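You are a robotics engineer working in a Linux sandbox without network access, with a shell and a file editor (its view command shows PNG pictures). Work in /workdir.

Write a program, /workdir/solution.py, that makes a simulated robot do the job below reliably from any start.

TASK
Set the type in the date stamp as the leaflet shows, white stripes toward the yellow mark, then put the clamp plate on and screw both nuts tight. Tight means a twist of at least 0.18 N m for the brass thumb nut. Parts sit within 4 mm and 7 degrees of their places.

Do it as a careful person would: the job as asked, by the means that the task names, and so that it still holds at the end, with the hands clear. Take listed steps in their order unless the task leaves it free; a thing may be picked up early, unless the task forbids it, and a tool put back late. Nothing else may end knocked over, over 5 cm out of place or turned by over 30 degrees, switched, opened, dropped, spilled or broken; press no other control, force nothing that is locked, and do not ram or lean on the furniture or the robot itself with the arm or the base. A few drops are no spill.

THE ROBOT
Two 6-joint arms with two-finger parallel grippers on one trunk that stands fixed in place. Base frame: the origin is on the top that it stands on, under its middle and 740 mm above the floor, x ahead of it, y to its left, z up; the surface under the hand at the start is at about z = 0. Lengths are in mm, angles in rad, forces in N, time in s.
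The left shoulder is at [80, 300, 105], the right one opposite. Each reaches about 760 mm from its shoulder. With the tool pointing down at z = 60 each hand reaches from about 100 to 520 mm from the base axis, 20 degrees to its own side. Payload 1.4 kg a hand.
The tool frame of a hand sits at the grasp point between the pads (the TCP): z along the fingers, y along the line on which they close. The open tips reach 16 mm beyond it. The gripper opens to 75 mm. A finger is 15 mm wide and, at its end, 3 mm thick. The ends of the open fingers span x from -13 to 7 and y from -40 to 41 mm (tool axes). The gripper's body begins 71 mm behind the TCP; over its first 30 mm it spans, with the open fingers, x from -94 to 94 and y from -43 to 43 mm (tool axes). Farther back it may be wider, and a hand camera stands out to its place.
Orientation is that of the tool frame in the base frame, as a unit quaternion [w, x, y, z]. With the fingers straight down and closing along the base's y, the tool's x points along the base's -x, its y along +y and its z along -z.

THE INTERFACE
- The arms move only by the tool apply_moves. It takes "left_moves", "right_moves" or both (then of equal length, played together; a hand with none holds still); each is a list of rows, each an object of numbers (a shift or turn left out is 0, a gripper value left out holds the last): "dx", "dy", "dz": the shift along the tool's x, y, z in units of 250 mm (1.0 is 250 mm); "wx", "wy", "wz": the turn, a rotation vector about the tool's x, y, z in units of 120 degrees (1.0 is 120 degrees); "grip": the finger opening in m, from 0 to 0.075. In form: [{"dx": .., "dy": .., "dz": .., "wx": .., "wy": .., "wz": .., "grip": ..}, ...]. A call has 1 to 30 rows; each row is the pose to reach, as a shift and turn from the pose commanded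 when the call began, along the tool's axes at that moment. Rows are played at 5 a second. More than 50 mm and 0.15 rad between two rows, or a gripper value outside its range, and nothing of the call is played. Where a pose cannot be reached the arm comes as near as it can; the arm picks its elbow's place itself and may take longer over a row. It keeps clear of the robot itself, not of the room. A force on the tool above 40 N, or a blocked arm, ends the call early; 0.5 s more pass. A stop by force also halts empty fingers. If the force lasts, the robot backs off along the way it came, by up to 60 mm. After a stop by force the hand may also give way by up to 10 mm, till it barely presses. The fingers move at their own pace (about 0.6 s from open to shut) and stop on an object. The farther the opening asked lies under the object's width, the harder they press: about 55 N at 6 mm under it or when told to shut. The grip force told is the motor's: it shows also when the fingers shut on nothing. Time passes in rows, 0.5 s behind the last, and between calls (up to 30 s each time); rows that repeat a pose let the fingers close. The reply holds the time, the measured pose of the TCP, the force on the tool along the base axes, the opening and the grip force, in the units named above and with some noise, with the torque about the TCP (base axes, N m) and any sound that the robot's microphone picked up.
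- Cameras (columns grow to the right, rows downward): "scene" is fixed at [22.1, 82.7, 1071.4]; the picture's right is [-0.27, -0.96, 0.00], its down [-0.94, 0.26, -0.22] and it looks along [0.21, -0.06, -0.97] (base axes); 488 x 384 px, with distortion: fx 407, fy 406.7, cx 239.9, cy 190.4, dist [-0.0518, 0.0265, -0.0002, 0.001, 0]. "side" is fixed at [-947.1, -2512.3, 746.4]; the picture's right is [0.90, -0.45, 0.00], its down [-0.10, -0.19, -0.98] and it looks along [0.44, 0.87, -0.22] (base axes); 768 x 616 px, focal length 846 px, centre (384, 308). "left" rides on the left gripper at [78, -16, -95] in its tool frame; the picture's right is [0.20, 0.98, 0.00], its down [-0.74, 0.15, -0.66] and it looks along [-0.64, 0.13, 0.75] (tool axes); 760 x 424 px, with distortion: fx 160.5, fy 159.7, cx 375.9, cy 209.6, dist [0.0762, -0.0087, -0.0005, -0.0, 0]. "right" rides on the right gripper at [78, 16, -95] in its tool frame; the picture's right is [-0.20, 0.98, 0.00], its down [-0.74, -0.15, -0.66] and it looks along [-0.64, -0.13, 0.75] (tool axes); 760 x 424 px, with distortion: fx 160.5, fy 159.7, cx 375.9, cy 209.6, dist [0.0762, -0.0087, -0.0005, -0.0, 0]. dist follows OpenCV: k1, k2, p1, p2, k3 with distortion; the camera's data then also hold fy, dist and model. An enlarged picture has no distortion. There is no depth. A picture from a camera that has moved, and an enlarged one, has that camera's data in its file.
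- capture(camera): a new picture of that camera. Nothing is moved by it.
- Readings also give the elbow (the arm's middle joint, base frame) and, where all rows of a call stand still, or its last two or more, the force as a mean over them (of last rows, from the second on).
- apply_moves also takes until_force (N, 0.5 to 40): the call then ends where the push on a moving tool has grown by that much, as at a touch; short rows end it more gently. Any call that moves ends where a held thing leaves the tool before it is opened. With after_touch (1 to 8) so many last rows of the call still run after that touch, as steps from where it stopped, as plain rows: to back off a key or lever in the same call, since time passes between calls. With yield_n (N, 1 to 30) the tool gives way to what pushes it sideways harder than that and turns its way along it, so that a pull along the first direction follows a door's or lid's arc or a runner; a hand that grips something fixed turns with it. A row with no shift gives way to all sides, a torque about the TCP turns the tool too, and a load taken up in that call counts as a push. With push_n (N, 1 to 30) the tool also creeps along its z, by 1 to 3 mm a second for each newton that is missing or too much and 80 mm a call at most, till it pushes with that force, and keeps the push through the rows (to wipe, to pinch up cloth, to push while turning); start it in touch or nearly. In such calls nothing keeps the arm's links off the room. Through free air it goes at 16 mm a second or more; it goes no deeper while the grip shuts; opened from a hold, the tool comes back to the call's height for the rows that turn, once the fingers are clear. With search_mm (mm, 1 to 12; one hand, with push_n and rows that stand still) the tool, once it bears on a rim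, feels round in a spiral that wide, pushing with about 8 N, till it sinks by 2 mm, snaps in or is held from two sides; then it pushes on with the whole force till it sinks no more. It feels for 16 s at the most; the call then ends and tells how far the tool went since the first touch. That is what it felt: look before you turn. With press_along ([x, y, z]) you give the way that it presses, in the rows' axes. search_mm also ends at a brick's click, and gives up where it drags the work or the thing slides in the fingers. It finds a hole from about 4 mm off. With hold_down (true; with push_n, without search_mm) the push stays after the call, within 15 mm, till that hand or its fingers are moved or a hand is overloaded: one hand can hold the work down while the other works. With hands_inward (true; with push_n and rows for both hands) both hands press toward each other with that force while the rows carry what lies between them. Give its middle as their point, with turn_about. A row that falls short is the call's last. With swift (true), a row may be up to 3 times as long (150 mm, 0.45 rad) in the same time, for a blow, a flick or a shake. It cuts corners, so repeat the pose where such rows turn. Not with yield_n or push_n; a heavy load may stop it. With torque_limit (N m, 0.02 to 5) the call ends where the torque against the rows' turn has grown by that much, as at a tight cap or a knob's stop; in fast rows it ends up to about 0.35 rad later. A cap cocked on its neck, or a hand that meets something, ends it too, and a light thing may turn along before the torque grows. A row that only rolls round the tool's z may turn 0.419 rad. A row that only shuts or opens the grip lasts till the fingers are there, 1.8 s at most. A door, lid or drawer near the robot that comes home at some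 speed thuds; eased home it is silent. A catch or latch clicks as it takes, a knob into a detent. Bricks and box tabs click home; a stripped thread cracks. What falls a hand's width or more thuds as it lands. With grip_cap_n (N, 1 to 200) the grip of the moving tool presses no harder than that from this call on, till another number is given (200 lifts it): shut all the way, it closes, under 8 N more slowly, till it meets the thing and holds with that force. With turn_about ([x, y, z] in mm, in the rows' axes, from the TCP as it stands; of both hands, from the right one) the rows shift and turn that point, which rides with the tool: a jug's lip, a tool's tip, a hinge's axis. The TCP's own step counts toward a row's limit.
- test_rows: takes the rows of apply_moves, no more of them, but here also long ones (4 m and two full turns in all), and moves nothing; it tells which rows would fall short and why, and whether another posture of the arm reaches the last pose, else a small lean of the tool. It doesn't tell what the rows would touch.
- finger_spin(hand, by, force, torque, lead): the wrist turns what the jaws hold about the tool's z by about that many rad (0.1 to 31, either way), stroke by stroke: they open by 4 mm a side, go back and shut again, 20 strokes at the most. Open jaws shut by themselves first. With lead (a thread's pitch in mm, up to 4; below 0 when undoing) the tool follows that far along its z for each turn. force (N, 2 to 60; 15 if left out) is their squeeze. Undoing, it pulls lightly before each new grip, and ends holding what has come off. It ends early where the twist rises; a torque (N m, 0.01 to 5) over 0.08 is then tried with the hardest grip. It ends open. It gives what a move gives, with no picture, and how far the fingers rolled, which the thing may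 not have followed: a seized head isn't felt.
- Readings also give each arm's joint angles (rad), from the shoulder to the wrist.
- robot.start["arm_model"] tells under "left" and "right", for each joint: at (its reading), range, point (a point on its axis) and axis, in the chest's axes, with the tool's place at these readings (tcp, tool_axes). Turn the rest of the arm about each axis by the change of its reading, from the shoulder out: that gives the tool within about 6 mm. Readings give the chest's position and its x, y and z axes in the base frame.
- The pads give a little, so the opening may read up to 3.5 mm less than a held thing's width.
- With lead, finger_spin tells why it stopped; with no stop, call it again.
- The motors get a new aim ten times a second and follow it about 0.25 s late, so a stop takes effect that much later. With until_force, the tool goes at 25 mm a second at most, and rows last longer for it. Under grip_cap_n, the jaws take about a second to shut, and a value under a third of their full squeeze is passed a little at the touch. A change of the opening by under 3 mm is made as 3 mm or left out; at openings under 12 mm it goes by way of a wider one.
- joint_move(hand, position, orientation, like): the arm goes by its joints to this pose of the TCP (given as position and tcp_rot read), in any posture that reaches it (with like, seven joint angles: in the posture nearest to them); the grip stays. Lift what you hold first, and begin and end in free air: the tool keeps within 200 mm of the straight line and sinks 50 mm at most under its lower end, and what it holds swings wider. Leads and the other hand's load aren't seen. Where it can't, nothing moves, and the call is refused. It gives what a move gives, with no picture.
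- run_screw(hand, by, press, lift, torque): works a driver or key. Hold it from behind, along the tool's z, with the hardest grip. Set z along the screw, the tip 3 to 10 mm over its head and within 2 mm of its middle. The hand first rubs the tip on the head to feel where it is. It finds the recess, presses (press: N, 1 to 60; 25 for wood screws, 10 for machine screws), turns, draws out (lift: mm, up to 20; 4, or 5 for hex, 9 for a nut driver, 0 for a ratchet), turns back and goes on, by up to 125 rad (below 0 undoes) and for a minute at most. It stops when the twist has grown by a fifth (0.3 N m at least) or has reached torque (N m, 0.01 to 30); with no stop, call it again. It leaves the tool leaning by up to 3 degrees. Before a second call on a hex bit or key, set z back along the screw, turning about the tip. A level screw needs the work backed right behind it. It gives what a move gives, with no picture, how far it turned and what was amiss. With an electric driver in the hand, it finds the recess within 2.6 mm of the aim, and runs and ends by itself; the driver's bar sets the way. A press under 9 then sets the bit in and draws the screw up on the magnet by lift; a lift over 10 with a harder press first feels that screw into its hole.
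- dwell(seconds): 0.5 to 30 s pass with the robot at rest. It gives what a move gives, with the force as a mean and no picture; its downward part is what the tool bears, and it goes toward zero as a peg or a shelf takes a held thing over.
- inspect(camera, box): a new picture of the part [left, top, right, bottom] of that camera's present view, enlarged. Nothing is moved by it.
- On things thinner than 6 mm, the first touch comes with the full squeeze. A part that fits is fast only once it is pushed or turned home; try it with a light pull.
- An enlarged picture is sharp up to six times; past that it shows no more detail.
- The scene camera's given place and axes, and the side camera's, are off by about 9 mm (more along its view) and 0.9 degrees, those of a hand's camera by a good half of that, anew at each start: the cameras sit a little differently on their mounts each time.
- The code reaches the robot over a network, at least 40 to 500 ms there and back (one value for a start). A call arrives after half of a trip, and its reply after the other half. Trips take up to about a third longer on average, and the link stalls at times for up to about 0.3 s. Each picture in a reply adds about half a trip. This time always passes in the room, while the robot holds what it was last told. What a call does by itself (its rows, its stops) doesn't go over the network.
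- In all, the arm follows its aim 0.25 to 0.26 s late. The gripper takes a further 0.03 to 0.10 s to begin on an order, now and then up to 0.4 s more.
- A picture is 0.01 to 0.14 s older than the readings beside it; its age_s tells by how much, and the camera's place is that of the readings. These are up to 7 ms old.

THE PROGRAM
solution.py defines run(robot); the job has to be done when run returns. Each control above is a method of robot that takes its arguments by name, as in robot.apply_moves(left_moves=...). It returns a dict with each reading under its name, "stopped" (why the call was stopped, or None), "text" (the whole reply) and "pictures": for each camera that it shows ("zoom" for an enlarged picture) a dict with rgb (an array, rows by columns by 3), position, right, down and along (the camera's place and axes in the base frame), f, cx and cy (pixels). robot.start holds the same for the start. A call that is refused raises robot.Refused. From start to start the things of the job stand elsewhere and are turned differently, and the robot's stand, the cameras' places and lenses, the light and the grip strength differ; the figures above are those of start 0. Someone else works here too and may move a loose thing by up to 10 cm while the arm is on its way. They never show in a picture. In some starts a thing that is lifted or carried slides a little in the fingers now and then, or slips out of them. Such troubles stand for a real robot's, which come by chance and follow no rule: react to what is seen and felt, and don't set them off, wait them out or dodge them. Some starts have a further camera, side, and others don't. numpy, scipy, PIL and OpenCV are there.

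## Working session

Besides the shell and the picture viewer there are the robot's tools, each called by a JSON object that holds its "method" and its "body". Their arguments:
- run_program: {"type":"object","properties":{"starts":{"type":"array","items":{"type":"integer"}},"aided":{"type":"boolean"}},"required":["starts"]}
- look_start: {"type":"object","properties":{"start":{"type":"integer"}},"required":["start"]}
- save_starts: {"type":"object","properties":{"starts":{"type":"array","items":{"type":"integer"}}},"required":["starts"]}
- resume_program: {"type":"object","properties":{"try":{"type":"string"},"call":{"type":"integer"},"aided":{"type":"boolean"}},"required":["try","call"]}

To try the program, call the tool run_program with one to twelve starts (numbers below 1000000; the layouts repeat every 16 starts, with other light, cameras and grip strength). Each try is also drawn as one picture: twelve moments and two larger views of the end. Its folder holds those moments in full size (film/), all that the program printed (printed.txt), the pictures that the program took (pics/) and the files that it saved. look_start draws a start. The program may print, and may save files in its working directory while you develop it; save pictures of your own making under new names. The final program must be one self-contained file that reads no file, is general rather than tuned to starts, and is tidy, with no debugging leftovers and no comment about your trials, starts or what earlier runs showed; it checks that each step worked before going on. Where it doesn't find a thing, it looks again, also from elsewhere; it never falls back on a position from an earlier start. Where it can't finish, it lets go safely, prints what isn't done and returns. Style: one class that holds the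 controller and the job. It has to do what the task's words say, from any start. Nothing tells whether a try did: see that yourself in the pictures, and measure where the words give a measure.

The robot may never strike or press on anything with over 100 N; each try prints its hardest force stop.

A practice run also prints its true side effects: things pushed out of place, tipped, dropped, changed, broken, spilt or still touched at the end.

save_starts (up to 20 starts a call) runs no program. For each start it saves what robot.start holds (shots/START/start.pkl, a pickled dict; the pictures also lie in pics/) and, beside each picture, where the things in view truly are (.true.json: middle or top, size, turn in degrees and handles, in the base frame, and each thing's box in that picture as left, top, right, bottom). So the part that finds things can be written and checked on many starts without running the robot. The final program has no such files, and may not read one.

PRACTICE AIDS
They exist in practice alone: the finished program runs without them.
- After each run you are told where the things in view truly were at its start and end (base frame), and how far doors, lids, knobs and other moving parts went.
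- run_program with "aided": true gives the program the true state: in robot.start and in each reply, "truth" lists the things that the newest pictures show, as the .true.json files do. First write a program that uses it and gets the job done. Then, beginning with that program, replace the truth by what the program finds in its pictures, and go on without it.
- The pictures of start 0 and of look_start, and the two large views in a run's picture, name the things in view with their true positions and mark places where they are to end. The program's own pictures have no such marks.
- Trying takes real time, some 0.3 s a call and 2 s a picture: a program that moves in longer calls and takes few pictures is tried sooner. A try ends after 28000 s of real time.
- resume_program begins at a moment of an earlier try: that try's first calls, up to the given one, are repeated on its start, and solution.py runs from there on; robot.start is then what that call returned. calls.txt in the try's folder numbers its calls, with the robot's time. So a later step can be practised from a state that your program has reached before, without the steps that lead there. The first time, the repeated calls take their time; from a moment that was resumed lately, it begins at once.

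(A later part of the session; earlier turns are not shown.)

```bash
cd /workdir; cat src/a_math.py
```

```text
"""Set the type in the date stamp, put the clamp plate on and screw both nuts tight.

One Kalman filter holds the poses of the parts together with the errors of the cameras and of the
joint readings; it is fed by fitting the parts' outlines to enlarged pictures.  A small planner
chooses hand and grasp, and sets a part down to take it anew where no single grasp will do.
Lengths are in mm, angles in rad, and poses are 4 x 4 matrices.
"""
import itertools
from types import SimpleNamespace as Record

import cv2
import numpy as np
from numpy.linalg import inv, norm
from scipy.spatial import ConvexHull
from scipy.spatial.transform import Rotation

X, Y, Z = np.eye(3)
SAME = np.eye(4)


# ---------------------------------------------------------------------------------- geometry

def pose(shift=(0, 0, 0), turn=(0, 0, 0)):
    result = np.eye(4)
    result[:3, :3] = cv2.Rodrigues(np.array(turn, float))[0]
    result[:3, 3] = shift
    return result


def moved(frame, step):
    """The frame after a step (shift, rotation vector) along its own axes."""
    return frame @ pose(step[:3], step[3:])


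def between(first, second):
    """The step that takes one frame to another."""
    change = inv(first) @ second
    return np.r_[change[:3, 3], Rotation.from_matrix(change[:3, :3]).as_rotvec()]


def adjoint(local):
    """The matrix that turns a small step of a frame into that of a frame riding on it."""
    result = np.kron(np.eye(2), local[:3, :3].T)
    result[:3, 3:] = local[:3, :3].T @ np.cross(local[:3, 3], np.eye(3))
    return result


def carry(frame, points):
    return np.asarray(points) @ np.swapaxes(frame[..., :3, :3], -1, -2) + frame[..., None, :3, 3]


def unit(vectors):
    return vectors / norm(vectors, axis=-1, keepdims=True)


def spins(count):
    return np.array([pose(turn=2 * np.pi * k / count * Z) for k in range(count)])


def box(xs, ys, zs):
    return np.array(list(itertools.product(xs, ys, zs)), float)


def rectangle(xs, ys, z):
    return box(xs, ys, [z])[[0, 1, 3, 2]]


def ring(radius, height, count=24):
    return carry(spins(count), [[radius, 0, height]])[:, 0]


def apart(centres, radii, other_centres, other_radii):
    """The least distance between two groups of spheres, for one such pair or many."""
    distances = norm(centres[..., :, None, :] - other_centres[..., None, :, :], axis=-1)
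    return (distances - radii[:, None] - other_radii).min((-1, -2))


def outside(obstacles, centres, radii):
    """How far groups of spheres stay out of solids that are given as (planes, margin)."""
    points = np.c_[centres.reshape(-1, 3), np.ones(centres.size // 3)].T.astype(np.float32)
    room = np.min([(planes.astype(np.float32) @ points).max(0) - margin
                   for planes, margin in obstacles], 0)
    return (room.reshape(centres.shape[:-1]) - radii).min(-1)


def solid(points):
    """The planes (outward normal, offset) that bound the convex hull of the points."""
    return np.unique(ConvexHull(points).equations.round(5), axis=0)


def entry(planes, eye, points, margin=0.0):
    """Where rays from the eye enter a solid: 1 at the points, infinite where they miss it."""
    gap = margin - planes @ np.r_[eye, 1]
    rate = (points - eye) @ planes[:, :3].T + 1e-9
    first = np.where(rate < 0, gap / rate, 0).max(-1)
    last = np.where(rate > 0, gap / rate, np.inf).min(-1)
    return np.where(first < last, first, np.inf)


# --------------------------------------------------------------------------------- the robot

UPPER_ARM, FOREARM, WRIST, HAND, OFFSET = 264.0, (245.0, 0.0, 60.0), 73.95, 166.3, 44.0
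LINKS = [((0, 0, 0), Z), ((20, 0, 0), Y), ((0, 0, UPPER_ARM), Y), (FOREARM, Y),
         ((WRIST, 0, 0), Z), ((0, 0, 0), X)]
FLANGE = pose((HAND, 0, -OFFSET), np.pi / 2 * Y)
DOWN = pose(turn=np.pi * Y)
JOINT_ZERO = np.array([0, 0, np.pi / 2, 0, np.pi / 2, 0])
JOINT_SIGNS = {"left": (-1, 1, 1, 1, 1, -1), "right": (1, 1, 1, 1, -1, 1)}
# First guess of reading minus command for falling and for rising joints; refined as the arm moves.
JOINT_LAG = 1e-3 * np.array([[4, 13, 11, 9, 7, 6], [-4, -9, -9, -7, -6, -6]])
FOLDED, RAISED = np.array([[0, -0.35, 0.32, 1.25, 0, 0], [0, -0.35, -0.35, 1.3, 0, 0]])
# A finger's cross sections: z, least and greatest x, thickness.
FINGER = [(16, -5.5, 5.1, 2.9), (13.6, -8.3, 5.15, 3.3), (-9, -25.7, 5.7, 7), (-50, -58, 10, 21),
          (-71, -90, 10, 21)]
# The mast between the arms leans back from its foot and bears a head.
MAST = [np.vstack([ring(50, 0, 12), ring(50, 55, 12), ring(36, 90, 12)]),
        np.vstack([ring(20, 90, 8), ring(20, 545, 8) - 180 * X]),
        np.vstack([ring(20, 545, 8) - 180 * X, box((-200, -80), (-40, 40), (625, 710))])]
BASE_PLATE = box((-37, 37), (-101, 101), (-105, -93))
# How far the robot keeps a hand from the spheres of an upper arm, from the elbow down to the foot.
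GUARDS = np.array([0, 0, 0, 0, 8, 34, 20])


def arm_frames(base, joints):
    """The frames of the six joints and of the tool, for one posture or many."""
    joints = np.asarray(joints)
    frames = [base]
    for k, (offset, axis) in enumerate(LINKS):
        angle = joints[..., k, None, None]
        cross = np.pad(np.cross(np.eye(3), axis), (0, 1))
        frames.append(frames[-1] @ (pose(offset) + np.sin(angle) * cross
                                    + (1 - np.cos(angle)) * (cross @ cross)))
    return frames[1:] + [frames[-1] @ FLANGE]


def arm_joints(base, tool):
    """The elbow-up posture for one tool pose or many; NaN beyond the arm's length."""
    along, across = tool[..., :3, 2], tool[..., :3, 0]
    centre = tool[..., :3, 3] - HAND * along - OFFSET * across - base[:3, 3]
    swing = np.arctan2(centre[..., 1], centre[..., 0])
    ahead = np.stack([np.cos(swing), np.sin(swing), 0 * swing], -1)
    aside = np.cross(Z, ahead)
    bend = np.arcsin(np.clip((along * aside).sum(-1), -1, 1))
    pitch = np.arctan2(-along[..., 2], (along * ahead).sum(-1))
    out = norm(centre[..., :2], axis=-1) - LINKS[1][0][0] - WRIST * np.cos(pitch)
    up = centre[..., 2] + WRIST * np.sin(pitch)
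    span = np.hypot(out, up)
    cosine = (UPPER_ARM ** 2 + span ** 2 - norm(FOREARM) ** 2) / (2 * UPPER_ARM * span)
    shoulder = np.arctan2(out, up) - np.arccos(np.where(abs(cosine) < 1, cosine, np.nan))
    forearm = np.arctan2(FOREARM[2], FOREARM[0]) - np.arctan2(
        up - UPPER_ARM * np.cos(shoulder), out - UPPER_ARM * np.sin(shoulder))
    below = -np.sin(pitch)[..., None] * ahead - np.cos(pitch)[..., None] * Z
    roll = np.arctan2((across * np.cross(along, below)).sum(-1), (across * below).sum(-1))
    return np.stack([swing, shoulder, forearm - shoulder, pitch - forearm, bend, roll], -1)


def finger_points(sections, side, gap):
    return np.vstack([box((back, front), side * (gap / 2 + np.array([0, thick])), [z])
                      for z, back, front, thick in sections])


def hand_spheres(side, gap):
    """Spheres (x, y, z, radius) in the tool frame that cover fingers, gripper and camera."""
    finger = [(3.5, 14.5, 1.5), (-4.5, 14.5, 1.5), (3, 7, 2.7), (-4, 7, 2.7), (-11, 7, 2.7),
              (2, -4, 4), (-8, -4, 4), (-18, -4, 4), (1, -19, 7), (-13, -19, 7), (-27, -19, 7),
              (0, -38, 11), (-20, -38, 11), (-40, -38, 11), (-4, -58, 14), (-34, -58, 14),
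              (-64, -60, 14)]
    spheres = [(x, s * (gap / 2 + 0.8 * r), z, r) for s in (-1, 1) for x, z, r in finger]
    spheres += [(x, y, -90, 23) for x in (-74, -44, -12) for y in (-24, 24)]
    spheres += [(-OFFSET, 0, -128, 40), (10, -8 * side, -132, 16), (45, -12 * side, -118, 16),
                (80, -16 * side, -97, 20)]
    return np.array(spheres)


# --------------------------------------------------------------------------------- the parts

SLOT_FLOOR, HOLDER_TOP, STUD_TOP, STUD_X, SLOT_Y = 20.0, 30.0, 47.0, 104.0, 15.0
BLOCK_HEIGHT, PLATE_THICKNESS, NUT_HEIGHT = 33.0, 8.0, 14.0
# A nut takes the thread this high over the plate. The twist (N m) that it is given is twice the
# 0.18 asked, as the torque is reckoned from the motors.
THREAD_LENGTH, THREAD_PITCH, NUT_TWIST = 6.0, 1.0, 0.36
# The leaflet's steps: the red row away from the yellow mark, then the blue one, each from the
# left as seen from the mark.
ROWS = {"red": SLOT_Y, "blue": -SLOT_Y}
BLOCK_LENGTHS = {"year": 36, "month": 28, "day": 19, "word": 46}
# The short blocks go in first, while there is room beside them for the fingers.
SETTING_ORDER = ("day", "month", "year", "word")
# For each kind of edge: the mix of red, green and blue that drops across it from inside to
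# outside (None where any change counts), how large a drop is a clear one as a share of the
# picture's brightness, and how much the edge has to say on whether a fit is right.
EDGE_KINDS = {"red": ((1, -1.15, 0), 0.15, 1), "blue": ((-1, 0, 1), 0.15, 1),
              "brass": ((0.5, 0.5, -1.25), 0.15, 0.15), "dark": ((-0.33, -0.33, -0.33), 0.25, 1),
              "hollow": ((-0.33, -0.33, -0.33), 0.07, 1), "rim": ((0.33, 0.33, 0.33), 0.1, 1),
              "steel": ((0.33, 0.33, 0.33), 0.15, 1), "face": (None, 0.12, 1),
              "bore": (None, 0.07, 2)}


def tints(rgb, level):
    """For each colour of the parts, where the pixels have it."""
    red, green, blue = np.moveaxis(np.log(rgb + 8), -1, 0)
    return {"red": (red - green > 0.45) & (green - blue < 0.45), "blue": blue - red > 0.25,
            "brass": (green - blue > 0.7) & (red - green < 0.7),
            "dark": rgb.mean(-1) < 0.65 * level}


def hull_edges(points, kind):
    """Edges of a convex body; each is in outline where just one of its faces is seen."""
    hull = ConvexHull(points)
    faces = hull.equations
    return [(*points[np.delete(hull.simplices[i], k)], faces[i], faces[j],
             faces[i, :3] + faces[j, :3], kind)
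            for i, others in enumerate(hull.neighbors) for k, j in enumerate(others)
            if i < j and faces[i, :3] @ faces[j, :3] < 0.999]


def flat_edges(corners, kind, up=1):
    """Edges of a polygon that lies in a top face, or in a bottom face."""
    face, never = up * np.r_[Z, -corners[0, 2]], np.array([0, 0, 0, -1])
    return [(a, b, face, never, (a + b) / 2 - corners.mean(0), kind)
            for a, b in zip(corners, np.roll(corners, 1, 0))]


def make_shape(colour, bodies, edges, spacing, rounding=0.0):
    """A union of convex bodies with points along its edges."""
    samples = []
    for a, b, *rest in edges:
        count = max(1, round(norm(b - a) / spacing))
        samples += [(a + (b - a) * (k + 0.5) / count, (b - a) / count, *rest) for k in range(count)]
    point, stride, face, other_face, outward, kind = map(np.array, zip(*samples))
    corners = np.vstack(bodies)
    low, high = corners.min(0) - rounding, corners.max(0) + rounding
    return Record(colour=colour, corners=corners, rounding=rounding, top=bodies[0][:, 2].max(),
                  centre=(low + high) / 2, radius=norm(high - low) / 2,
                  solids=[solid(body) - [0, 0, 0, rounding] for body in bodies],
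                  bounds=solid(corners) - [0, 0, 0, rounding], point=point, stride=stride,
                  face=face, other_face=other_face, outward=outward, kind=kind,
                  grasps=[], rests=[SAME], twins=SAME[None], mark=None, guesses=[SAME])


def make_grasps(closing, width, point, pinch, leans):
    """Grasps that put the tool's point `pinch` on `point`, leaning about the closing line."""
    return [Record(tool=pose(point, turn * Z) @ pose(turn=np.radians(lean) * Y) @ DOWN
                   @ pose(-np.array(pinch)), width=width)
            for turn in closing for lean in leans]


def block_shape(colour, length):
    inner = np.array([-1, 1]) * (length / 2 - 0.8)
    bodies = [box(inner, (-8.2, 8.2), (0.8, 9.2)), box(inner, (-6.2, 6.2), (0.8, BLOCK_HEIGHT - 0.8))]
    shape = make_shape(colour, bodies, [e for b in bodies for e in hull_edges(b, colour)], 1.6, 0.8)
    leans, from_below = (0, -12, 12, 24, 34, 42, 48, -24, -42, 66, -66), (132, -132, 156, -156, 180)
    for lean in leans:    # the fingertips stay above the foot
        height = 23.5 + 4.5 * abs(np.sin(np.radians(lean)))
        shape.grasps += make_grasps((0, np.pi), 14, (0, 0, height), (-5, 0, 8), [lean])
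    shape.grasps += make_grasps((0, np.pi), 18, (0, 0, 5), (-5, 0, 8), from_below)
    shape.grasps += make_grasps((np.pi / 2, -np.pi / 2), length, (0, 0, 17), (0, 0, 13), leans + from_below)
    lying = [(1.66 * X), (-1.66 * X), (np.pi / 2 * Y), (-np.pi / 2 * Y), (np.pi * X)]
    for turn in lying:
        points = carry(pose(turn=turn), shape.corners)
        shape.rests.append(pose((*-points.mean(0)[:2], 0.8 - points[:, 2].min()), turn))
    shape.mark = Record(y=7.1, half=0.3 * length, z=23, plain=14, height=4.5, mix=(0, 1, 0))
    return shape


def nut_shape():
    """A knurled wheel on a hub. The knurl mirrors what is round it; the flat faces show better."""
    wheel = np.vstack([ring(12.8, 4), ring(12.8, NUT_HEIGHT)])
    hub = np.vstack([ring(8, 0, 8), ring(8, 4, 8)])
    edges = (hull_edges(wheel, "brass")
             + flat_edges(ring(12.35, NUT_HEIGHT), "face") + flat_edges(ring(3.3, NUT_HEIGHT, 12), "bore")
             + flat_edges(ring(12.35, 4), "face", -1) + flat_edges(ring(7.8, 0), "bore", -1))
    shape = make_shape("brass", [wheel, hub], edges, 2)
    leans = (0, -12, 12, 18, 24, 34, 42, 48, -24, -42, 132, 140, -132, -140)
    shape.grasps = make_grasps([0], 26, (0, 0, 7), (0, 0, 12), leans)
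    shape.rests += [pose((0, 0, 12.8), np.pi / 2 * Y) @ pose(-7 * Z), pose(NUT_HEIGHT * Z, np.pi * Y)]
    shape.twins = spins(24)
    return shape


def plate_shape(seated=False):
    """A frame with two windows; once it is seated, the type fills them and only its rim shows."""
    spans = [((-122, -66), (-29, 29)), ((66, 122), (-29, 29)), ((-122, 122), (-29, -22.75)),
             ((-122, 122), (22.75, 29)), ((-122, 122), (-7.25, 7.25))]
    bodies = [box(*np.array([xs, ys, (0, PLATE_THICKNESS)]) + (1, -1)) for xs, ys in spans]
    edges = [edge for body in bodies for edge in hull_edges(body, "dark")]
    if seated:
        edges = [(a, b, *rest) for a, b, *rest in hull_edges(np.vstack(bodies), "dark")
                 if max(a[2], b[2]) > 2 or a[0] == b[0]]    # the long sides are mirrored in the holder
        edges += flat_edges(rectangle((-121, 121), (-28, 28), PLATE_THICKNESS - 1), "face")
    shape = make_shape("dark", bodies, edges, 3, 1.0)
    shape.grasps = make_grasps([0], 58, (0, 0, 1.5), (0, 0, 16), (0, -10, 10, 20, -20, 30))
    shape.twins = spins(2)
    return shape


def holder_shape():
    edges = flat_edges(rectangle((-122, 122), (-31, 31), HOLDER_TOP), "rim")
    for y in ROWS.values():
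        edges += flat_edges(rectangle((-66, 66), (y - 9.8, y + 9.8), HOLDER_TOP), "hollow")
    studs = [box((x - 3, x + 3), (-3, 3), (HOLDER_TOP, STUD_TOP)) for x in (-STUD_X, STUD_X)]
    shape = make_shape("grey", [box((-122, 122), (-31, 31), (0, HOLDER_TOP)), *studs], edges, 3)
    shape.grasps = make_grasps((0, np.pi), 62, (0, 0, 8), (-3, 0, 16), (0, -12, 12, 24))
    shape.mark = Record(y=31.3, half=52, z=12, plain=26, height=10, mix=(0, 1, -1))
    return shape


def stud_shape():
    """What shows of a stud above the clamp plate."""
    body = np.vstack([ring(3, HOLDER_TOP + PLATE_THICKNESS, 12), ring(3, STUD_TOP - 0.8, 12),
                      ring(2.2, STUD_TOP, 12)])
    shape = make_shape("steel", [body], hull_edges(body, "steel"), 0.5)
    shape.guesses += [pose(shift) for shift in ring(2.5, 0, 6)]
    return shape


def fingertip_shape(gap):
    bodies = [finger_points(FINGER[:3], side, gap) for side in (-1, 1)]
    edges = [e for b in bodies for e in hull_edges(b, "dark") if max(e[0][2], e[1][2]) > 0]
    return make_shape("dark", bodies, edges, 0.8)


def lattice(xs, ys, z, weights):
    """Template points for a search: x, y, z and the weights of greyness and of darkness."""
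    return [(x, y, z, *weights) for x in xs for y in ys]


def slab_template(z, weights, bare):
    """The holder or the plate; unless it is bare, only its ends count."""
    xs = np.linspace(-112, 112, 9) if bare else np.array([-114, -98, -82, 82, 98, 114])
    against = -0.9 * np.array(weights)
    return np.array(lattice(xs, (-24, 0, 24), z, weights) + lattice(xs, (-42, 42), z, against)
                    + lattice((-134, 134), np.linspace(-24, 24, 5), z, against))


def leaflet_template():
    """A pale sheet that slopes up from the table, with rows of dark pictures on it."""
    xs = np.linspace(-190, 190, 11)
    rows = [(xs, z, (0.5, -0.5)) for z in (18, 96, 140)]
    rows += [(xs, 208, (0.5, 0)), ((-70, -40, -10, 20, 85, 115, 145, 175), 60, (0, 1.6)),
             ((125, 155, 185), 178, (0, 1.2))]
    sheet = [point for row, z, weights in rows for point in lattice(row, [0.59 * z - 96], z, weights)]
    return np.array(sheet + lattice(xs, [-114], 0, (-1.4, 0))
                    + lattice((-232, 232), (-95, -70), 0, (-1.6, 0)))


LEAFLET = np.vstack([box((-210, 210), (-97, 97), [0]), box((-210, 210), (55, 70), [266])])
```

```bash
cd /workdir; cat src/c_move.py
```

```text
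    # ---------------------------------------------------------------------- keeping clear

    def room(self, centres, radii, spare=()):
        """How far groups of spheres stay from the fixtures and the parts, beyond the margins."""
        obstacles = [(planes, 3) for planes, _ in self.body] + list(self.fixtures.values())
        for part in self.parts:
            if part.known and part not in spare and part.parent not in self.arms:
                to_part = inv(self.where(part))
                obstacles += [(planes @ to_part, 2.0) for planes in part.shape.solids]
        return outside(obstacles, centres, radii)

    def partner(self, arm):
        return self.arms[arm is self.arms[0]]

    def own_clearance(self, arm, postures, gap, alone=False):
        """The room between an arm and the rest of the robot, which judges that by its readings."""
        centres, radii = self.spheres(arm, postures - arm.offset, gap)
        hand = np.flatnonzero(radii[:-16] > 10)
        room = np.minimum(
            apart(centres[..., hand, :], radii[hand], centres[..., -7:, :], radii[-7:] + GUARDS),
            apart(centres[..., -16:-13, :], radii[-16:-13], centres[..., -7:, :], radii[-7:] + 20))
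        wrist = carry(inv(arm_frames(arm.base, postures - arm.offset)[0]), centres[..., -15:-14, :])
        room = np.minimum(room, wrist[..., 0, 0] - 60)
        centres, radii = centres[..., :-2, :], radii[:-2]
        other = self.partner(arm)
        others, other_radii = self.spheres(other, other.reading, other.gap)
        large = np.flatnonzero(other_radii > 10)[-2 if alone else 0:]
        guards = np.maximum(np.pad(GUARDS, (len(other_radii) - 7, 0)), 22)
        room = np.minimum(room, apart(centres, radii, others[large], (other_radii + guards)[large]))
        room = np.minimum(room, outside(self.body, centres, radii))
        for posture, excess in arm.refusals:
            room = room - excess * np.exp(-np.square(postures - posture).sum(-1) / 0.3)
        return room

    def clearance(self, arm, postures, gap, spare=(), loaded=True, alone=False):
        """The room round an arm and its load; `alone` supposes the other arm to make way."""
        room = self.own_clearance(arm, postures, gap, alone)
        centres, radii = self.spheres(arm, postures, gap)
        upper_arm = (centres[..., -7:, :], radii[-7:])
        centres, radii = centres[..., :-2, :], radii[:-2]
        if loaded and arm.held is not None:
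            tools = arm_frames(arm.base, postures)[-1]
            points = carry(tools @ arm.held.local, arm.held.shape.point[::6])
            small = np.ones(points.shape[-2])
            other = self.partner(arm)
            others, other_radii = self.spheres(other, self.posture(other), other.gap)
            for spheres in (upper_arm, (others[-2 * alone:], other_radii[-2 * alone:] + 8)):
                room = np.minimum(room, apart(points, 4 * small, *spheres))
            centres, radii = np.concatenate([centres, points], -2), np.r_[radii, small]
        floor = 0 if all(part.known for part in self.parts) else 35
        room = np.minimum(room, (centres[..., 2] - radii).min(-1) - floor)
        return np.minimum(room, self.room(centres, radii, spare))

    @staticmethod
    def leeway(arm, postures):
        """How far postures are from the joints' limits; negative where there is no posture."""
        readings = postures - arm.offset
        return np.nan_to_num(np.minimum(readings - arm.lowest, arm.highest - readings).min(-1), nan=-1)

    @staticmethod
    def subdivide(arm, postures, shift, turn):
        """Postures along a path that is straight in the joints, in steps no larger than given."""
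        result = [postures[0]]
        for first, second in zip(postures, postures[1:]):
            tools = arm_frames(arm.base, np.linspace(first, second, 17))[-1]
            shifts = norm(np.diff(tools[:, :3, 3], axis=0), axis=1) / shift
            turns = norm(np.diff(tools[:, :3, :3], axis=0), axis=(1, 2)) / 2 ** 0.5 / turn
            way = np.r_[0, np.cumsum(np.maximum(shifts, turns) + 1e-6)]
            shares = np.interp(np.linspace(0, way[-1], int(way[-1]) + 2)[1:], way, np.linspace(0, 1, 17))
            result += list(first + shares[:, None] * (second - first))
        return np.array(result)

    def route(self, arm, goal, gap):
        """Postures that lead to the goal with room to spare; None if no way is found."""
        ends = np.array([self.posture(arm), goal])
        rooms = self.clearance(arm, ends, gap)
        places = arm_frames(arm.base, ends)[-1][:, :3, 3]
        lifts = np.array([(0, -0.5 / reach, -0.5 / 280, 0.3 / 280, 0, 0)
                          for reach in norm((places - arm.base[:3, 3])[:, :2], axis=1)])
        heights = [(0, 0), (0, 30), (30, 0), (30, 30), (60, 60), (100, 100)]
        best = Record(cost=np.inf)
        for trial in range(600):
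            scatter = self.random.normal(size=(4, 6)) * (0.3, 0.3, 0.3, 0.2, 0.2, 0.6)
            if trial < 40 or trial % 4 == 0:
                plain = trial < len(heights)
                height = heights[trial] if plain else self.random.uniform(0, 120, 2)
                stops = np.linspace(*(ends + lifts * np.reshape(height, (2, 1))), 4)
                stops[1:3] += (scatter[0] + scatter[1:3] / 2) * (0 if plain else min(trial / 40, 2))
            else:
                stops = best.stops + scatter * self.random.uniform(size=(4, 1)) ** 3
            stops = np.clip(stops, np.minimum(arm.lowest + arm.offset + 0.03, ends.min(0)),
                            np.maximum(arm.highest + arm.offset - 0.03, ends.max(0)))
            postures = self.subdivide(arm, [ends[0], *stops, goal], 12, 0.08)
            distances = norm(arm_frames(arm.base, postures)[-1][:, :3, 3] - places[:, None], axis=2)
            needed, wished = (np.minimum((rooms[:, None] + rate * distances).min(0), most) - 2
                              for rate, most in ((0.03, 6), (0.15, 14)))
            room = self.clearance(arm, postures, gap)
            lack = np.maximum(needed - room, 0).sum()
            cost = 100 + lack if lack else (wished - room).max()
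            if cost < best.cost:
                best = Record(cost=cost, stops=stops)
            if best.cost < trial / 10:
                break
        return self.corners([ends[0], *best.stops, goal]) if best.cost < 100 else None

    @staticmethod
    def corners(path):
        """A path from its second posture on, with a halt at each bend so that the arm doesn't cut it."""
        path = [path[0], *(b for a, b in zip(path, path[1:]) if norm(b - a) > 1e-6)]
        bends = [b for a, b, c in zip(path, path[1:], path[2:]) if unit(b - a) @ unit(c - b) < 0.999]
        return [*np.repeat(np.reshape(bends, (-1, 6)), 2, 0), path[-1]]

    # ----------------------------------------------------------------------------- moving

    def call(self, control, **arguments):
        """Use a control of the robot and take in its readings."""
        try:
            reply = getattr(self.robot, control)(**arguments)
        except self.robot.Refused as refusal:
            raise RuntimeError(f"{control} was refused: {refusal}") from refusal
        for arm in self.arms:
            self.read(arm, reply)
        return reply

    def play(self, arm, commands, gap=None, **options):
        """Command these joint readings, one a row; tells whether no torque limit ended the move."""
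        twisting = "torque_limit" in options
        for first in range(0, len(commands), 22):
            path = np.array([arm.command, *commands[first:first + 22]])
            tools = arm_frames(arm.base, path)[-1]
            steps = np.array([between(tools[0], tool) for tool in tools[1:]])
            steps /= np.repeat([250, np.radians(120)], 3)
            rows = [dict(zip(("dx", "dy", "dz", "wx", "wy", "wz"), step)) for step in steps.tolist()]
            if gap is not None:
                rows[0]["grip"] = min(float(gap), 75) / 1000
            reply = self.call("apply_moves", **{arm.name + "_moves": rows}, **options)
            arm.command = path[-1]
            if (reply["stopped"] or "out of reach" in reply["text"]
                    or abs(arm.reading - arm.command).max() > (0.3 if twisting else 0.09)):
                arm.command, arm.astray = arm.reading, True
                if "would meet" in reply["text"]:
                    self.shy_away(arm, path)
                elif twisting:
                    return False
                raise RuntimeError(f"the {arm.name} arm stopped short")
        return True

    def shy_away(self, arm, path):
        """The robot wouldn't come closer to itself: note the place, and go back a little."""
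        here = self.posture(arm)
        arm.refusals.append((here, max(self.own_clearance(arm, here, arm.gap), 0) + 5))
        self.regain(arm, path[max(norm(path - arm.reading, axis=1).argmin() - 2, 0)])

    def follow(self, arm, postures, gap=None, pace=38, free=True, **options):
        """Move through true postures. Each joint's command leads by what friction holds it back."""
        path = np.array([arm.reading, *(np.array(postures) - arm.offset - arm.drift)])
        extreme = turning = arm.reading
        commands = [arm.command]
        for aim in self.subdivide(arm, path, pace, 0.125)[1:]:
            ahead = (aim - extreme) * (2 * arm.rising - 1)
            turns = ahead < -0.003
            arm.rising = arm.rising ^ turns
            turning = np.where(turns, extreme, turning)
            extreme = np.where(turns | (ahead > 0), aim, extreme)
            commands.append(aim - arm.lag[arm.rising, range(6)])
        arrived = self.play(arm, self.subdivide(arm, commands, 47, 0.142)[1:], gap, **options)
        if free and abs(arm.reading - aim).max() < 0.025:
            surprise = np.where(abs(aim - turning) > 0.006, arm.reading - aim, 0)
            arm.lag += 0.1 * surprise
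            arm.lag[arm.rising, range(6)] += 0.15 * surprise
        return arrived

    def settle(self, arm, target, tolerance=0.7):
        """Nudge the joints that fall short of a pose nearby: they stick and slip."""
        for _ in range(4):
            miss = between(self.where(arm), target)
            if norm(miss * (1, 1, 0, 30, 30, 60)) < tolerance and abs(miss[2]) < 2:
                return
            need = self.reach(arm, target) - self.posture(arm)
            back = need * (2 * arm.rising - 1) < 0
            turns = back & (abs(need) > 0.0025)
            arm.rising = arm.rising ^ turns
            lead = np.where(turns, -0.7 * arm.lag[arm.rising, range(6)], arm.command - arm.reading)
            self.play(arm, [arm.reading + lead + need * (turns | ~back)])

    def reach(self, arm, tool):
        posture = arm_joints(arm.base, tool)
        if self.leeway(arm, posture).min() < 0.004:
            raise RuntimeError(f"a pose is out of the {arm.name} arm's reach")
        return posture

    def glide(self, arm, target, gap=None, pace=10, free=True):
        """Move the tool along a straight line."""
        here = self.where(arm)
        step = between(here, target)
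        count = int(max(norm(step[:3]) / pace, norm(step[3:]) / 0.1)) + 1
        tools = np.array([moved(here, step * k / count) for k in range(1, count + 1)])
        self.follow(arm, self.reach(arm, tools), gap, 1.2 * pace, free)

    def rise(self, arm, height):
        """Lift the tool straight up; where its reach ends, the shoulder does the rest."""
        heights = np.linspace(0, height, int(height / 12) + 2)
        postures = [self.posture(arm)]
        for step in heights[1:]:
            posture = arm_joints(arm.base, pose(step * Z) @ self.where(arm))
            if self.leeway(arm, posture) < 0.01:
                distance = norm((self.where(arm) - arm.base)[:2, 3])
                posture = postures[-1] - heights[1] / distance * np.eye(6)[1]
            postures.append(posture)
        self.follow(arm, postures[1:], pace=15, free=False)

    def grip(self, arm, gap):
        self.play(arm, [arm.command], gap)

    def regain(self, arm, readings=None):
        """After a stop the commanded pose isn't known; a move by the joints sets it anew."""
        if arm.astray:
            tool = arm_frames(arm.base, arm.reading if readings is None else readings)[-1]
            self.call("joint_move", hand=arm.name, position=tool[:3, 3].tolist(), like=list(arm.angles),
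                      orientation=np.roll(Rotation.from_matrix(tool[:3, :3]).as_quat(), 1).tolist())
            arm.command, arm.astray = arm_joints(arm.base, tool), False

    def make_way(self, arm, postures):
        """Move the other arm off if it is near these postures."""
        other = self.partner(arm)
        centres, radii = self.spheres(other, self.posture(other), other.gap)
        if apart(*self.spheres(arm, np.array(postures), 75), centres[:-2], radii[:-2]).min() < 50:
            self.park(other, away_from=postures)

    def travel(self, arm, goal, gap=None):
        """Go to a posture, round all that is in the way; the other arm makes way if it has to."""
        self.regain(arm)
        width = max(arm.gap, gap or 0)
        self.make_way(arm, [goal])
        path = self.route(arm, goal, width)
        if path is None:
            self.park(self.partner(arm), away_from=self.subdivide(arm, [self.posture(arm), goal], 80, 1))
            path = self.route(arm, goal, width)
        if path is None:
            raise RuntimeError(f"no way is free for the {arm.name} arm")
        self.follow(arm, path, gap)

    def park(self, arm, swing=0.0, away_from=()):
        """Fold an arm up, swung about that far inward, and clear of these postures of the other."""
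        self.regain(arm)
        other = self.partner(arm)
        swings = np.outer(np.linspace(-1.5, 1.5, 21), np.eye(6)[0])
        postures = np.vstack([FOLDED + swings, RAISED + swings])
        merit = (5 * np.minimum(self.clearance(arm, postures, 75), 20)
                 - 15 * abs(postures[:, 0] + arm.side * swing) + 25 * postures[:, 2])
        centres, radii = self.spheres(arm, postures, 75)
        for posture in away_from:
            distance = apart(centres[:, :-2], radii[:-2], *self.spheres(other, posture, 75))
            merit += 2 * np.minimum(distance, 60) / len(away_from)
        for goal in postures[np.argsort(-merit)[:4]]:
            if norm(goal - self.posture(arm)) < 0.1:
                return
            path = self.route(arm, goal, arm.gap)
            if path is not None:
                self.follow(arm, path)
                return

    # --------------------------------------------------------------------------- planning

    def grasp_costs(self, arm, part, places, grasps, seating=False):
        """What it costs to have each grasp on a part at each place, and at which of its twins."""
        twins = part.shape.twins
        tools = (places[:, None] @ twins)[:, :, None] @ np.array([grasp.tool for grasp in grasps])
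        away = tools.copy()
        away[..., :3, 3] += 42 * (Z if seating else -tools[..., :3, 2])
        postures = arm_joints(arm.base, np.array([tools, away]))
        slack = 0.02 if part.parent is arm else 0
        leeway = self.leeway(arm, postures).min(0) + slack
        tilt = np.arccos(np.clip(-tools[..., 2, 2], -1, 1))
        costs = np.full(tilt.shape, np.inf)
        widths = np.array([grasp.width for grasp in grasps])
        spare = [part, self.holder, self.plate] if seating and part not in self.blocks else [part]
        for width in set(widths):
            fit = (leeway > 0.04) & (tilt < 1.1) & (widths == width)
            if fit.any():
                room = self.clearance(arm, postures[:, fit], width + 8, spare, False, True).min(0) + 100 * slack
                costs[fit] = np.where(room > 0, 0.6 * np.exp(-room / 5) + 0.2 * (width > widths[0]), np.inf)
        if seating and part in self.nuts:
            strokes = np.all([np.roll(costs, k, 1) < np.inf for k in range(4)], 0).sum(1, keepdims=True)
            costs += np.where(strokes > 0, 0.4 * np.maximum(4 - strokes, 0), np.inf)
        costs += (8 if seating else 0.8) * tilt ** 2 + 0.4 * np.exp(-np.maximum(leeway, 0) / 0.12)
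        for name, failure in part.failures:
            near = norm((tools - failure)[..., :3, :] * (60, 60, 60, 1), axis=(-1, -2)) < 15
            costs += 0.7 * near * (name == arm.name)
        return costs.min(1), costs.argmin(1)

    def relay_places(self, part, rests):
        """Poses on free stretches of the table where a part can be set down to be taken anew."""
        shape = part.shape
        spots = box(np.arange(-60, 640, 30), np.arange(-560, 560, 30), [15])
        spots = spots[(np.c_[spots, np.ones(len(spots))] @ self.table.T).max(1) < -25]
        merit = np.minimum(self.room(spots[:, None], np.zeros(1), [part]), shape.radius + 40)
        for arm in self.arms:
            merit -= 0.08 * np.maximum(abs(norm((spots - arm.base[:3, 3])[:, :2], axis=1) - 320) - 80, 0)
        merit -= 0.03 * norm(spots - self.where(part)[:3, 3], axis=1)
        turns = spins(12)[:, None] @ np.array(rests)
        places = []
        for _ in range(9):
            spot = spots[merit.argmax()]
            merit[norm(spots - spot, axis=1) < 80] = -np.inf
            places += list(pose(spot * (1, 1, 0)) @ turns.reshape(-1, 4, 4))
        points = carry(np.array(places), shape.point[::4])
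        inside = (points @ self.table[:, :3].T + self.table[:, 3]).max((1, 2)) < 0
        return np.array(places)[inside & (self.room(points, np.zeros(points.shape[1]), [part]) > 10)]

    def free_seats(self, part):
        """The poses on the holder that a part may take."""
        return [seat for seat in part.places
                if not any(other is not part and other.parent is self.holder and other.known
                           and other.shape.colour == part.shape.colour
                           and norm((other.local - seat)[:3, 3]) < 8 for other in self.parts)]

    def twisted(self, part, angle):
        place = self.where(part)
        centre = carry(place, [part.shape.centre])[0]
        return pose(centre, angle * Z) @ pose(-centre) @ place

    def plan(self, part):
        """The next move toward a part's seat: an arm and a grasp or, once it is held, where it goes."""
        seats = self.free_seats(part)
        goals = self.where(self.holder) @ np.array(seats)
        grasps = part.shape.grasps
        holding = part.parent in self.arms
        # A block that stands free turns with the closing pads, so it may be taken a little askew.
        twists = np.array([0, -0.2, 0.2, -0.4, 0.4] if part in self.blocks and part.parent is None else [0])
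        for rests in ([], part.shape.rests[:1], part.shape.rests):
            places = self.relay_places(part, rests) if rests else goals[:0]

            def table(arm, grasps):
                return [np.vstack(pair) for pair in zip(self.grasp_costs(arm, part, goals, grasps, True),
                                                        self.grasp_costs(arm, part, places, grasps))]

            costs = np.hstack([table(arm, grasps)[0] for arm in self.arms])
            value = np.r_[np.zeros(len(goals)), np.full(len(places), np.inf)]
            for _ in range(4):
                onward = (costs + value[:, None]).min(0) + 1
                value[len(goals):] = (costs + onward).min(1)[len(goals):]
            if holding:
                own, twins = table(part.parent, [Record(tool=inv(part.local), width=part.parent.gap)])
                total, twins = own[:, 0] + value + 1, twins[:, 0]
            else:
                starts = np.array([self.twisted(part, twist) for twist in twists])
                own, twins = np.concatenate([self.grasp_costs(arm, part, starts, grasps)
                                             for arm in self.arms], -1)
                total, twins = (own + onward + 4 * abs(twists)[:, None]).ravel(), twins.ravel()
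            best = total.argmin()
            if total[best] < (np.inf if rests else 2.4):
                twin = part.shape.twins[int(twins[best])]
                if holding:
                    return Record(seated=best < len(goals), place=[*seats, *places][best] @ twin)
                grasp = grasps[best % len(grasps)]
                twist, arm = divmod(best // len(grasps), 2)
                return Record(arm=self.arms[arm], width=grasp.width,
                              tool=inv(self.where(part)) @ starts[twist] @ twin @ grasp.tool)
        return None

    def viewpoint(self, arms, parts, weights):
        """An arm and a posture from which its camera sees many of the parts, and their marks."""
        places = np.array([self.where(part) for part in parts])
        targets = np.array([carry(place, [part.shape.centre])[0] for place, part in zip(places, parts)])
        best = Record(merit=-np.inf)
        for arm in arms:
            postures = self.random.uniform((-1.7, -0.7, -0.9, 0, -0.5, -1.9), (1.7, 1.1, 1.0, 1.5, 0.5, 1.9), (9000, 6))
            tools = arm_frames(arm.base, postures)[-1]
            keep = (abs(tools[:, 2, 3] - 150) < 55) & (tools[:, 2, 2] < -0.75) & (self.leeway(arm, postures) > 0.06)
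            postures, tools = postures[keep], tools[keep]
            cameras = tools @ self.cameras[arm.name].local
            seen = carry(inv(cameras), targets)
            distance = norm(seen, axis=2)
            across, down = np.moveaxis(seen[..., :2] / np.maximum(seen[..., 2:], 1), -1, 0)
            visible = (abs(across) < 1.2) & (down > -0.85) & (down < -0.25) & (distance < 420)
            eyes = np.moveaxis(carry(inv(places), cameras[:, :3, 3]), 0, 1)
            worth = np.where([part.shape.mark is not None for part in parts],
                             np.clip(abs(eyes[..., 1]) / distance ** 2 * 800 - 0.8, 0.1, 1), 0.5)
            merit = (visible * worth) @ weights - 0.15 * norm(postures - self.posture(arm), axis=1)
            merit[self.clearance(arm, postures, 75, alone=True) < 25] = -np.inf
            k = merit.argmax()
            if merit[k] > best.merit:
                best = Record(merit=merit[k], arm=arm, posture=postures[k],
                              parts=[parts[i] for i in np.argsort(-worth[k] * weights) if visible[k, i]])
        if best.merit == -np.inf:
            raise RuntimeError("there is no place to look from")
        return best
```

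```bash
cd /workdir; sed -n 1,330p src/b_see.py
```

```text
class DateStampJob:
    """The controller (estimating, seeing, moving, planning) and the job that is done with it."""

    def __init__(self, robot):
        self.robot = robot
        self.random = np.random.default_rng(0)
        self.covariance = np.zeros((0, 0))
        self.nodes = []
        self.lenses = robot.start["pictures"]
        place = self.given_pose(self.lenses["scene"])
        self.cameras = {"scene": self.add_node("scene camera", None, place, 12, 0.013)}
        self.arms = [self.add_arm("left", 1), self.add_arm("right", -1)]
        self.holder = self.add_part("holder", holder_shape(), [])
        self.blocks = []
        for colour, y in ROWS.items():
            ends = dict(zip(BLOCK_LENGTHS, np.cumsum(list(BLOCK_LENGTHS.values()))))
            for name in SETTING_ORDER:
                length = BLOCK_LENGTHS[name]
                place = pose((ends[name] - length / 2 - max(ends.values()) / 2, y, SLOT_FLOOR))
                self.blocks.append(self.add_part(f"{colour} {name} block",
                                                 block_shape(colour, length), [place]))
        self.plate = self.add_part("clamp plate", plate_shape(), [pose(HOLDER_TOP * Z)])
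        studs = [pose((x, 0, HOLDER_TOP + PLATE_THICKNESS)) for x in (-STUD_X, STUD_X)]
        self.nuts = [self.add_part(f"nut {k}", nut_shape(), studs) for k in (1, 2)]
        self.parts = [self.holder, *self.blocks, self.plate, *self.nuts]
        # Fixed obstacles: bounding planes and the distance to keep from them.
        self.mast = [(solid(points), 16) for points in MAST]
        self.body = self.mast + [(solid(carry(arm.base, BASE_PLATE)), 3) for arm in self.arms]
        self.fixtures = {}
        self.leaflet = None
        self.table = None
        self.tight = []

    # ------------------------------------------------------------------------- estimating

    def add_state(self, deviations):
        known = len(self.covariance)
        self.covariance = np.pad(self.covariance, (0, len(deviations)))
        self.covariance[known:, known:] = np.diag(np.square(deviations))
        return slice(known, known + len(deviations))

    def add_node(self, name, parent, local, shift_error, turn_error):
        """A frame whose pose on its parent (a part, an arm, or None for the base) is estimated."""
        state = self.add_state(np.repeat([shift_error, turn_error], 3))
        node = Record(name=name, parent=parent, local=local, state=state)
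        self.nodes.append(node)
        return node

    def add_part(self, name, shape, places):
        part = self.add_node(name, None, SAME, 1, 1)
        vars(part).update(shape=shape, places=places, known=False, upset=False, facing=0, failures=[],
                          shoves=0)
        return part

    def add_arm(self, name, side):
        ranges = np.delete(self.robot.start["arm_model"][name]["range"], 2, 0)
        lowest, highest = np.sort((ranges.T - JOINT_ZERO) * JOINT_SIGNS[name], 0)
        lowest[2] = -1.08    # the elbow stays bent
        arm = Record(name=name, side=side, base=pose((60, 300 * side, 105)), lowest=lowest,
                     highest=highest, offset=np.zeros(6), drift=np.zeros(6),
                     offsets=self.add_state([0.03] * 6), drifts=self.add_state([0.004] * 6),
                     lag=JOINT_LAG.copy(), rising=np.ones(6, int), held=None, astray=True,
                     refusals=[])
        self.read(arm, self.robot.start)
        arm.command = arm.reading
        arm.pictured = (arm.reading, arm.rising)
        arm.mount = pose((77.8, -16.1 * side, -95.1))
        along = unit(np.array([-0.643, 0.1335 * side, 0.7543]))
        right = unit(np.cross(along, Z))
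        arm.mount[:3, :3] = np.c_[right, np.cross(along, right), along]
        self.cameras[name] = self.add_node(name + " camera", arm, arm.mount, 4.5, 0.007)
        return arm

    def read(self, arm, reply):
        tool = pose(reply[arm.name + "_position"])
        tool[:3, :3] = Rotation.from_quat(np.roll(reply[arm.name + "_tcp_rot"], -1)).as_matrix()
        arm.reading = arm_joints(arm.base, tool)
        arm.gap, arm.angles = reply[arm.name + "_finger_gap"], reply[arm.name + "_joint angles"]
        arm.twist = reply[arm.name + "_moment"][2]

    @staticmethod
    def posture(arm):
        """The true joint angles as far as they are known."""
        return arm.reading + arm.offset + arm.drift

    def where(self, node):
        """The pose of a part, a camera or an arm's tool in the base frame."""
        if node is None:
            return SAME
        if hasattr(node, "reading"):
            return arm_frames(node.base, self.posture(node))[-1]
        return self.where(node.parent) @ node.local

    def sensitivity(self, node):
        """How that pose changes with the filter's state."""
        result = np.zeros((6, len(self.covariance)))
        if hasattr(node, "reading"):
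            *frames, tool = arm_frames(node.base, self.posture(node))
            result[:, node.offsets] = result[:, node.drifts] = np.transpose(
                [adjoint(inv(frame) @ tool)[:, 3:] @ axis for frame, (_, axis) in zip(frames, LINKS)])
        elif node is not None:
            result = adjoint(node.local) @ self.sensitivity(node.parent)
            if node.state is not None:
                result[:, node.state] += np.eye(6)
        return result

    def expectation(self, part, camera):
        """A part's pose as seen from a camera, with its sensitivity and its covariance."""
        seen = inv(self.where(camera)) @ self.where(part)
        slope = self.sensitivity(part) - adjoint(seen) @ self.sensitivity(camera)
        return seen, slope, slope @ self.covariance @ slope.T

    def loosen(self, part, deviations, forget=False):
        """Add doubt to a part's pose: shifts and turns along and about its parent's axes."""
        if forget:
            self.covariance[part.state] = 0
            self.covariance[:, part.state] = 0
        axes = np.kron(np.eye(2), part.local[:3, :3])
        self.covariance[part.state, part.state] += axes.T @ np.diag(np.square(deviations)) @ axes

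    def attach(self, part, parent, place, deviations):
        """Note that a part now rides on `parent`, at about this pose in the base frame."""
        part.parent, part.local, part.known = parent, inv(self.where(parent)) @ place, True
        self.loosen(part, deviations, forget=True)

    def relabel(self, part, twin):
        """Describe a part by a frame in which it looks the same."""
        part.local = part.local @ twin
        self.covariance[part.state] = adjoint(twin) @ self.covariance[part.state]
        self.covariance[:, part.state] = self.covariance[:, part.state] @ adjoint(twin).T

    def absorb(self, part, camera, fit):
        """The iterated Kalman update with a fitted outline."""
        total = np.zeros(len(self.covariance))
        for _ in range(3):
            seen, slope, spread = self.expectation(part, camera)
            gain = self.covariance @ slope.T @ inv(np.eye(6) + fit.information @ spread)
            step = gain @ (fit.information @ (between(seen, fit.seen) + slope @ total) + fit.pull) - total
            total += step
            for node in self.nodes:
                node.local = moved(node.local, step[node.state])
            for arm in self.arms:
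                arm.offset, arm.drift = arm.offset + step[arm.offsets], arm.drift + step[arm.drifts]
        self.covariance -= gain @ fit.information @ slope @ self.covariance
        self.covariance = (self.covariance + self.covariance.T) / 2

    def age(self, arm):
        """Sag and backlash change with the posture and with the way that each joint last went."""
        reading, rising = arm.pictured
        travel = norm(arm.reading - reading)
        kept = np.exp(-travel)
        arm.drift = kept * arm.drift
        self.covariance[arm.drifts] *= kept
        self.covariance[:, arm.drifts] *= kept
        self.covariance[arm.drifts, arm.drifts] += np.diag(
            0.004 ** 2 * (1 - kept ** 2 + (rising != arm.rising)) + min(travel + 0.0005, 0.0015) ** 2)
        arm.pictured = (arm.reading, arm.rising)

    # ----------------------------------------------------------------------------- seeing

    @staticmethod
    def given_pose(picture):
        result = pose(picture["position"])
        axes = np.c_[picture["right"], picture["down"], picture["along"]]
        result[:3, :3] = Rotation.from_matrix(axes).as_matrix()
        return result

    def lens_pixels(self, name, points):
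        """Where points in a camera's frame lie in its plain, distorted picture."""
        lens = self.lenses[name]
        matrix = np.array([[lens["f"], 0, lens["cx"]], [0, lens.get("fy", lens["f"]), lens["cy"]], Z])
        rays = np.c_[np.clip(points[:, :2] / np.maximum(points[:, 2:], 1), -2, 2), np.ones(len(points))]
        return cv2.projectPoints(rays, np.zeros(3), np.zeros(3), matrix,
                                 np.array(lens.get("dist", [0] * 5), float))[0][:, 0]

    def photo(self, name, points=None, border=0, corner=None):
        """An undistorted picture: of all in view, enlarged round some points, or of one corner."""
        camera = self.cameras[name]
        size = np.array(self.lenses[name]["rgb"].shape[1::-1])
        low, high = np.zeros(2), size
        if corner is not None:
            low = 0.44 * size * corner
            high = low + 0.56 * size
        if points is not None:
            points = np.vstack([points + step for step in np.r_[np.eye(3), -np.eye(3)] * border])
            pixels = np.clip(self.lens_pixels(name, carry(inv(self.where(camera)), points)), 0, size)
            half = size * np.clip((np.ptp(pixels, axis=0) / size).max(), 1 / 6, 1) / 2
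            middle = np.clip((pixels.min(0) + pixels.max(0)) / 2, half, size - half)
            low, high = middle - half, middle + half
        reply = self.robot.inspect(camera=name, box=[int(v) for v in (*low, *high)])
        picture = reply["pictures"]["zoom"]
        arm = camera.parent
        if arm is not None:
            arm.reading = arm_joints(arm.base, self.given_pose(picture) @ inv(arm.mount))
            self.age(arm)
        rgb = cv2.GaussianBlur(picture["rgb"].astype(np.float32), (0, 0), 0.7)
        return Record(name=name, camera=camera, rgb=rgb, f=picture["f"],
                      level=np.percentile(rgb.mean(2), 65), size=np.array(rgb.shape[1::-1]),
                      centre=np.array([picture["cx"], picture["cy"]]))

    @staticmethod
    def pixels(view, points):
        return points[..., :2] / np.maximum(points[..., 2:], 1) * view.f + view.centre

    @staticmethod
    def sample(image, pixels):
        grid = pixels.reshape(len(pixels), -1, 2).astype(np.float32)
        values = cv2.remap(image, grid, None, cv2.INTER_LINEAR, borderMode=cv2.BORDER_REPLICATE)
        return values.reshape(pixels.shape[:-1] + image.shape[2:])

    def ground(self, view, pixel, height):
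        """The point at that height in the base frame which a pixel shows."""
        camera = self.where(view.camera)
        ray = camera[:3, :3] @ np.r_[(pixel - view.centre) / view.f, 1]
        return camera[:3, 3] + ray * (height - camera[2, 3]) / min(ray[2], -1e-3)

    def behind_robot(self, camera, points, margin=0):
        """Which points a camera can't see for the arms, its own fingers or the mast."""
        eye = self.where(camera)[:3, 3]
        rays, lengths = unit(points - eye), norm(points - eye, axis=1)
        hidden = np.zeros(len(points), bool)
        for planes, _ in self.mast:
            hidden |= entry(planes, eye, points, margin) < 1
        for arm in self.arms:
            centres, radii = self.spheres(arm, self.posture(arm), arm.gap)
            if camera.parent is arm:
                keep = (norm(centres - eye, axis=1) > radii + 55) & (radii > 20)
                centres, radii = centres[keep], radii[keep]
                to_tool = inv(self.where(arm))
                for side, sections in itertools.product((-1, 1), (FINGER[:3], FINGER[2:])):
                    planes = solid(finger_points(sections, side, arm.gap))
                    hidden |= entry(planes @ to_tool, eye, points, 1.2) < 1
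            along = rays @ (centres - eye).T
            near = ((centres - eye) ** 2).sum(1) - along ** 2 < (radii + margin) ** 2
            hidden |= (near & (along > 0) & (along < lengths[:, None])).any(1)
        return hidden

    def hidden(self, part, camera, points):
        """Which points are covered, or stand against something of the part's own colour."""
        if part.name == "fingertips":
            return np.zeros(len(points), bool)
        eye = self.where(camera)[:3, 3]
        hidden = self.behind_robot(camera, points)
        if "leaflet" in self.fixtures:
            hidden |= entry(self.fixtures["leaflet"][0], eye, points) < 1
        for other in self.parts:
            if other.known and other is not (self.holder if part.name == "stud" else part):
                to_other = inv(self.where(other))
                limit = np.inf if other.shape.colour == part.shape.colour else 1
                margin = -2 if other is self.holder and part is self.plate else 0.8
                for planes in other.shape.solids:
                    hidden |= entry(planes @ to_other, eye, points, margin) < limit
        return hidden

    def outline(self, part, view, seen):
        """The points of a part's outline that a picture should show if it has this pose."""
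        shape, eye = part.shape, inv(seen)[:, 3]
        keep = (shape.face @ eye > 0) != (shape.other_face @ eye > 0)
        point, kind = shape.point[keep], shape.kind[keep]
        across = np.cross(unit(point - eye[:3]), shape.stride[keep])
        out = unit(across) * np.sign((across * shape.outward[keep]).sum(1))[:, None]
        point = point + shape.rounding * out
        probe = point + 0.7 * out
        free = np.all([entry(planes, eye[:3], probe) == np.inf for planes in shape.solids], 0)
        in_camera = carry(seen, point)
        pixel = self.pixels(view, in_camera)
        keep = ((free | (kind != shape.colour)) & (in_camera[:, 2] > 15)
                & (pixel > 4).all(1) & (pixel < view.size - 5).all(1))
        scale = view.f / np.maximum(in_camera[:, 2], 1)
        weight = np.minimum(norm(across, axis=1) * scale / 4, 1) * [EDGE_KINDS[name][2] for name in kind]
        whole = weight[free | (kind != shape.colour)].sum()
        keep[keep] = ~self.hidden(part, view.camera, carry(self.where(view.camera) @ seen, probe[keep]))
        normal = (out @ seen[:3, :3].T)[keep, :2]
        scale = scale[keep] / norm(normal, axis=1)
        slope = np.c_[out, np.cross(point, out)][keep] * scale[:, None]
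        if shape.colour == "brass":
            slope[:, 5] = 0
        return Record(pixel=pixel[keep], normal=unit(normal), slope=slope, scale=scale,
                      kind=kind[keep], weight=weight[keep], share=weight[keep].sum() / whole)

    def edge_scores(self, view, outline, reach):
        """Along each outline point's normal: how clear an edge is at each pixel, and its exact place."""
        steps = np.arange(-reach - 3, reach + 4)
        normal = outline.normal[:, None, None]
        grid = (outline.pixel[:, None, None] + normal * steps[:, None, None]
                + normal[..., ::-1] * [1, -1] * np.array([[-2], [0], [2]]))
        profile = self.sample(view.rgb, grid).mean(2)
        drop = (profile[:, :-4] + profile[:, 1:-3] - profile[:, 3:-1] - profile[:, 4:]) / (2 * view.level)
        inside = tints(profile[:, :-6], view.level)
        strength = np.zeros(drop.shape[:2])
        allowed = np.ones((len(drop), 2 * reach + 1), bool)
        for kind, (mix, clear, _) in EDGE_KINDS.items():
            rows = outline.kind == kind
            strength[rows] = (drop[rows] @ mix if mix else norm(drop[rows], axis=2)) / clear
            if kind == "rim":
                strength[rows] = np.hypot(strength[rows], drop[rows] @ (-0.9, 0, 1.1) / 0.05)
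            if kind in inside:
                allowed[rows] = inside[kind][rows]
        before, here, after = strength[:, :-2], strength[:, 1:-1], strength[:, 2:]
        peak = allowed & (here >= before) & (here > after) & (here > 0.35)
        exact = steps[3:-3] + 0.5 * (before - after) / np.minimum(before - 2 * here + after, -1e-9)
        return np.where(peak, here / (here + 0.7), 0).astype(np.float32), np.where(peak, exact, 0)

    def rough_fit(self, part, view, seen, spread):
        """Search the likely poses for the one whose outline meets most edges."""
        outline = self.outline(part, view, seen)
        if len(outline.pixel) < 12:
            return seen
        wander = np.sqrt(((outline.slope @ spread) * outline.slope).sum(1).mean())
        reach = int(np.clip(4 * wander + 4, 8, 110))
        scores = self.edge_scores(view, outline, reach)[0]
        weight = 60 * outline.weight / outline.weight.sum()
        mean, cover, firmness = np.zeros(6), 1.5 * spread, inv(spread)
        for blur in np.geomspace(max(wander / 2.5, 1.5), 1.2, 8):
            table = np.minimum(cv2.GaussianBlur(scores, (0, 1), blur) * 2.5 * blur, 0.8)
            steps = mean + self.random.normal(size=(700, 6)) @ np.linalg.cholesky(cover).T
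            columns = np.clip(np.rint(steps @ outline.slope.T).astype(int) + reach, 0, 2 * reach)
            merit = table[np.arange(len(table)), columns] @ weight - (steps @ firmness * steps).sum(1) / 4
            best = steps[np.argsort(-merit)[:30]]
            mean, cover = best[:10].mean(0), 1.3 * np.cov(best.T) + 0.05 * cover
        return moved(seen, mean)

    def fit(self, part, view, expected, spread):
        """Fit a part's outline to a picture, near the pose expected; None if it doesn't show."""
        spread = spread + np.diag(np.repeat([0.3, 0.003], 3) ** 2)
        seen, firmness = self.rough_fit(part, view, expected, spread), inv(spread)
        for tolerance in (4, 2.5, 1.5, 1):
            outline = self.outline(part, view, seen)
            if outline.weight.sum() < 8:
                return None
```

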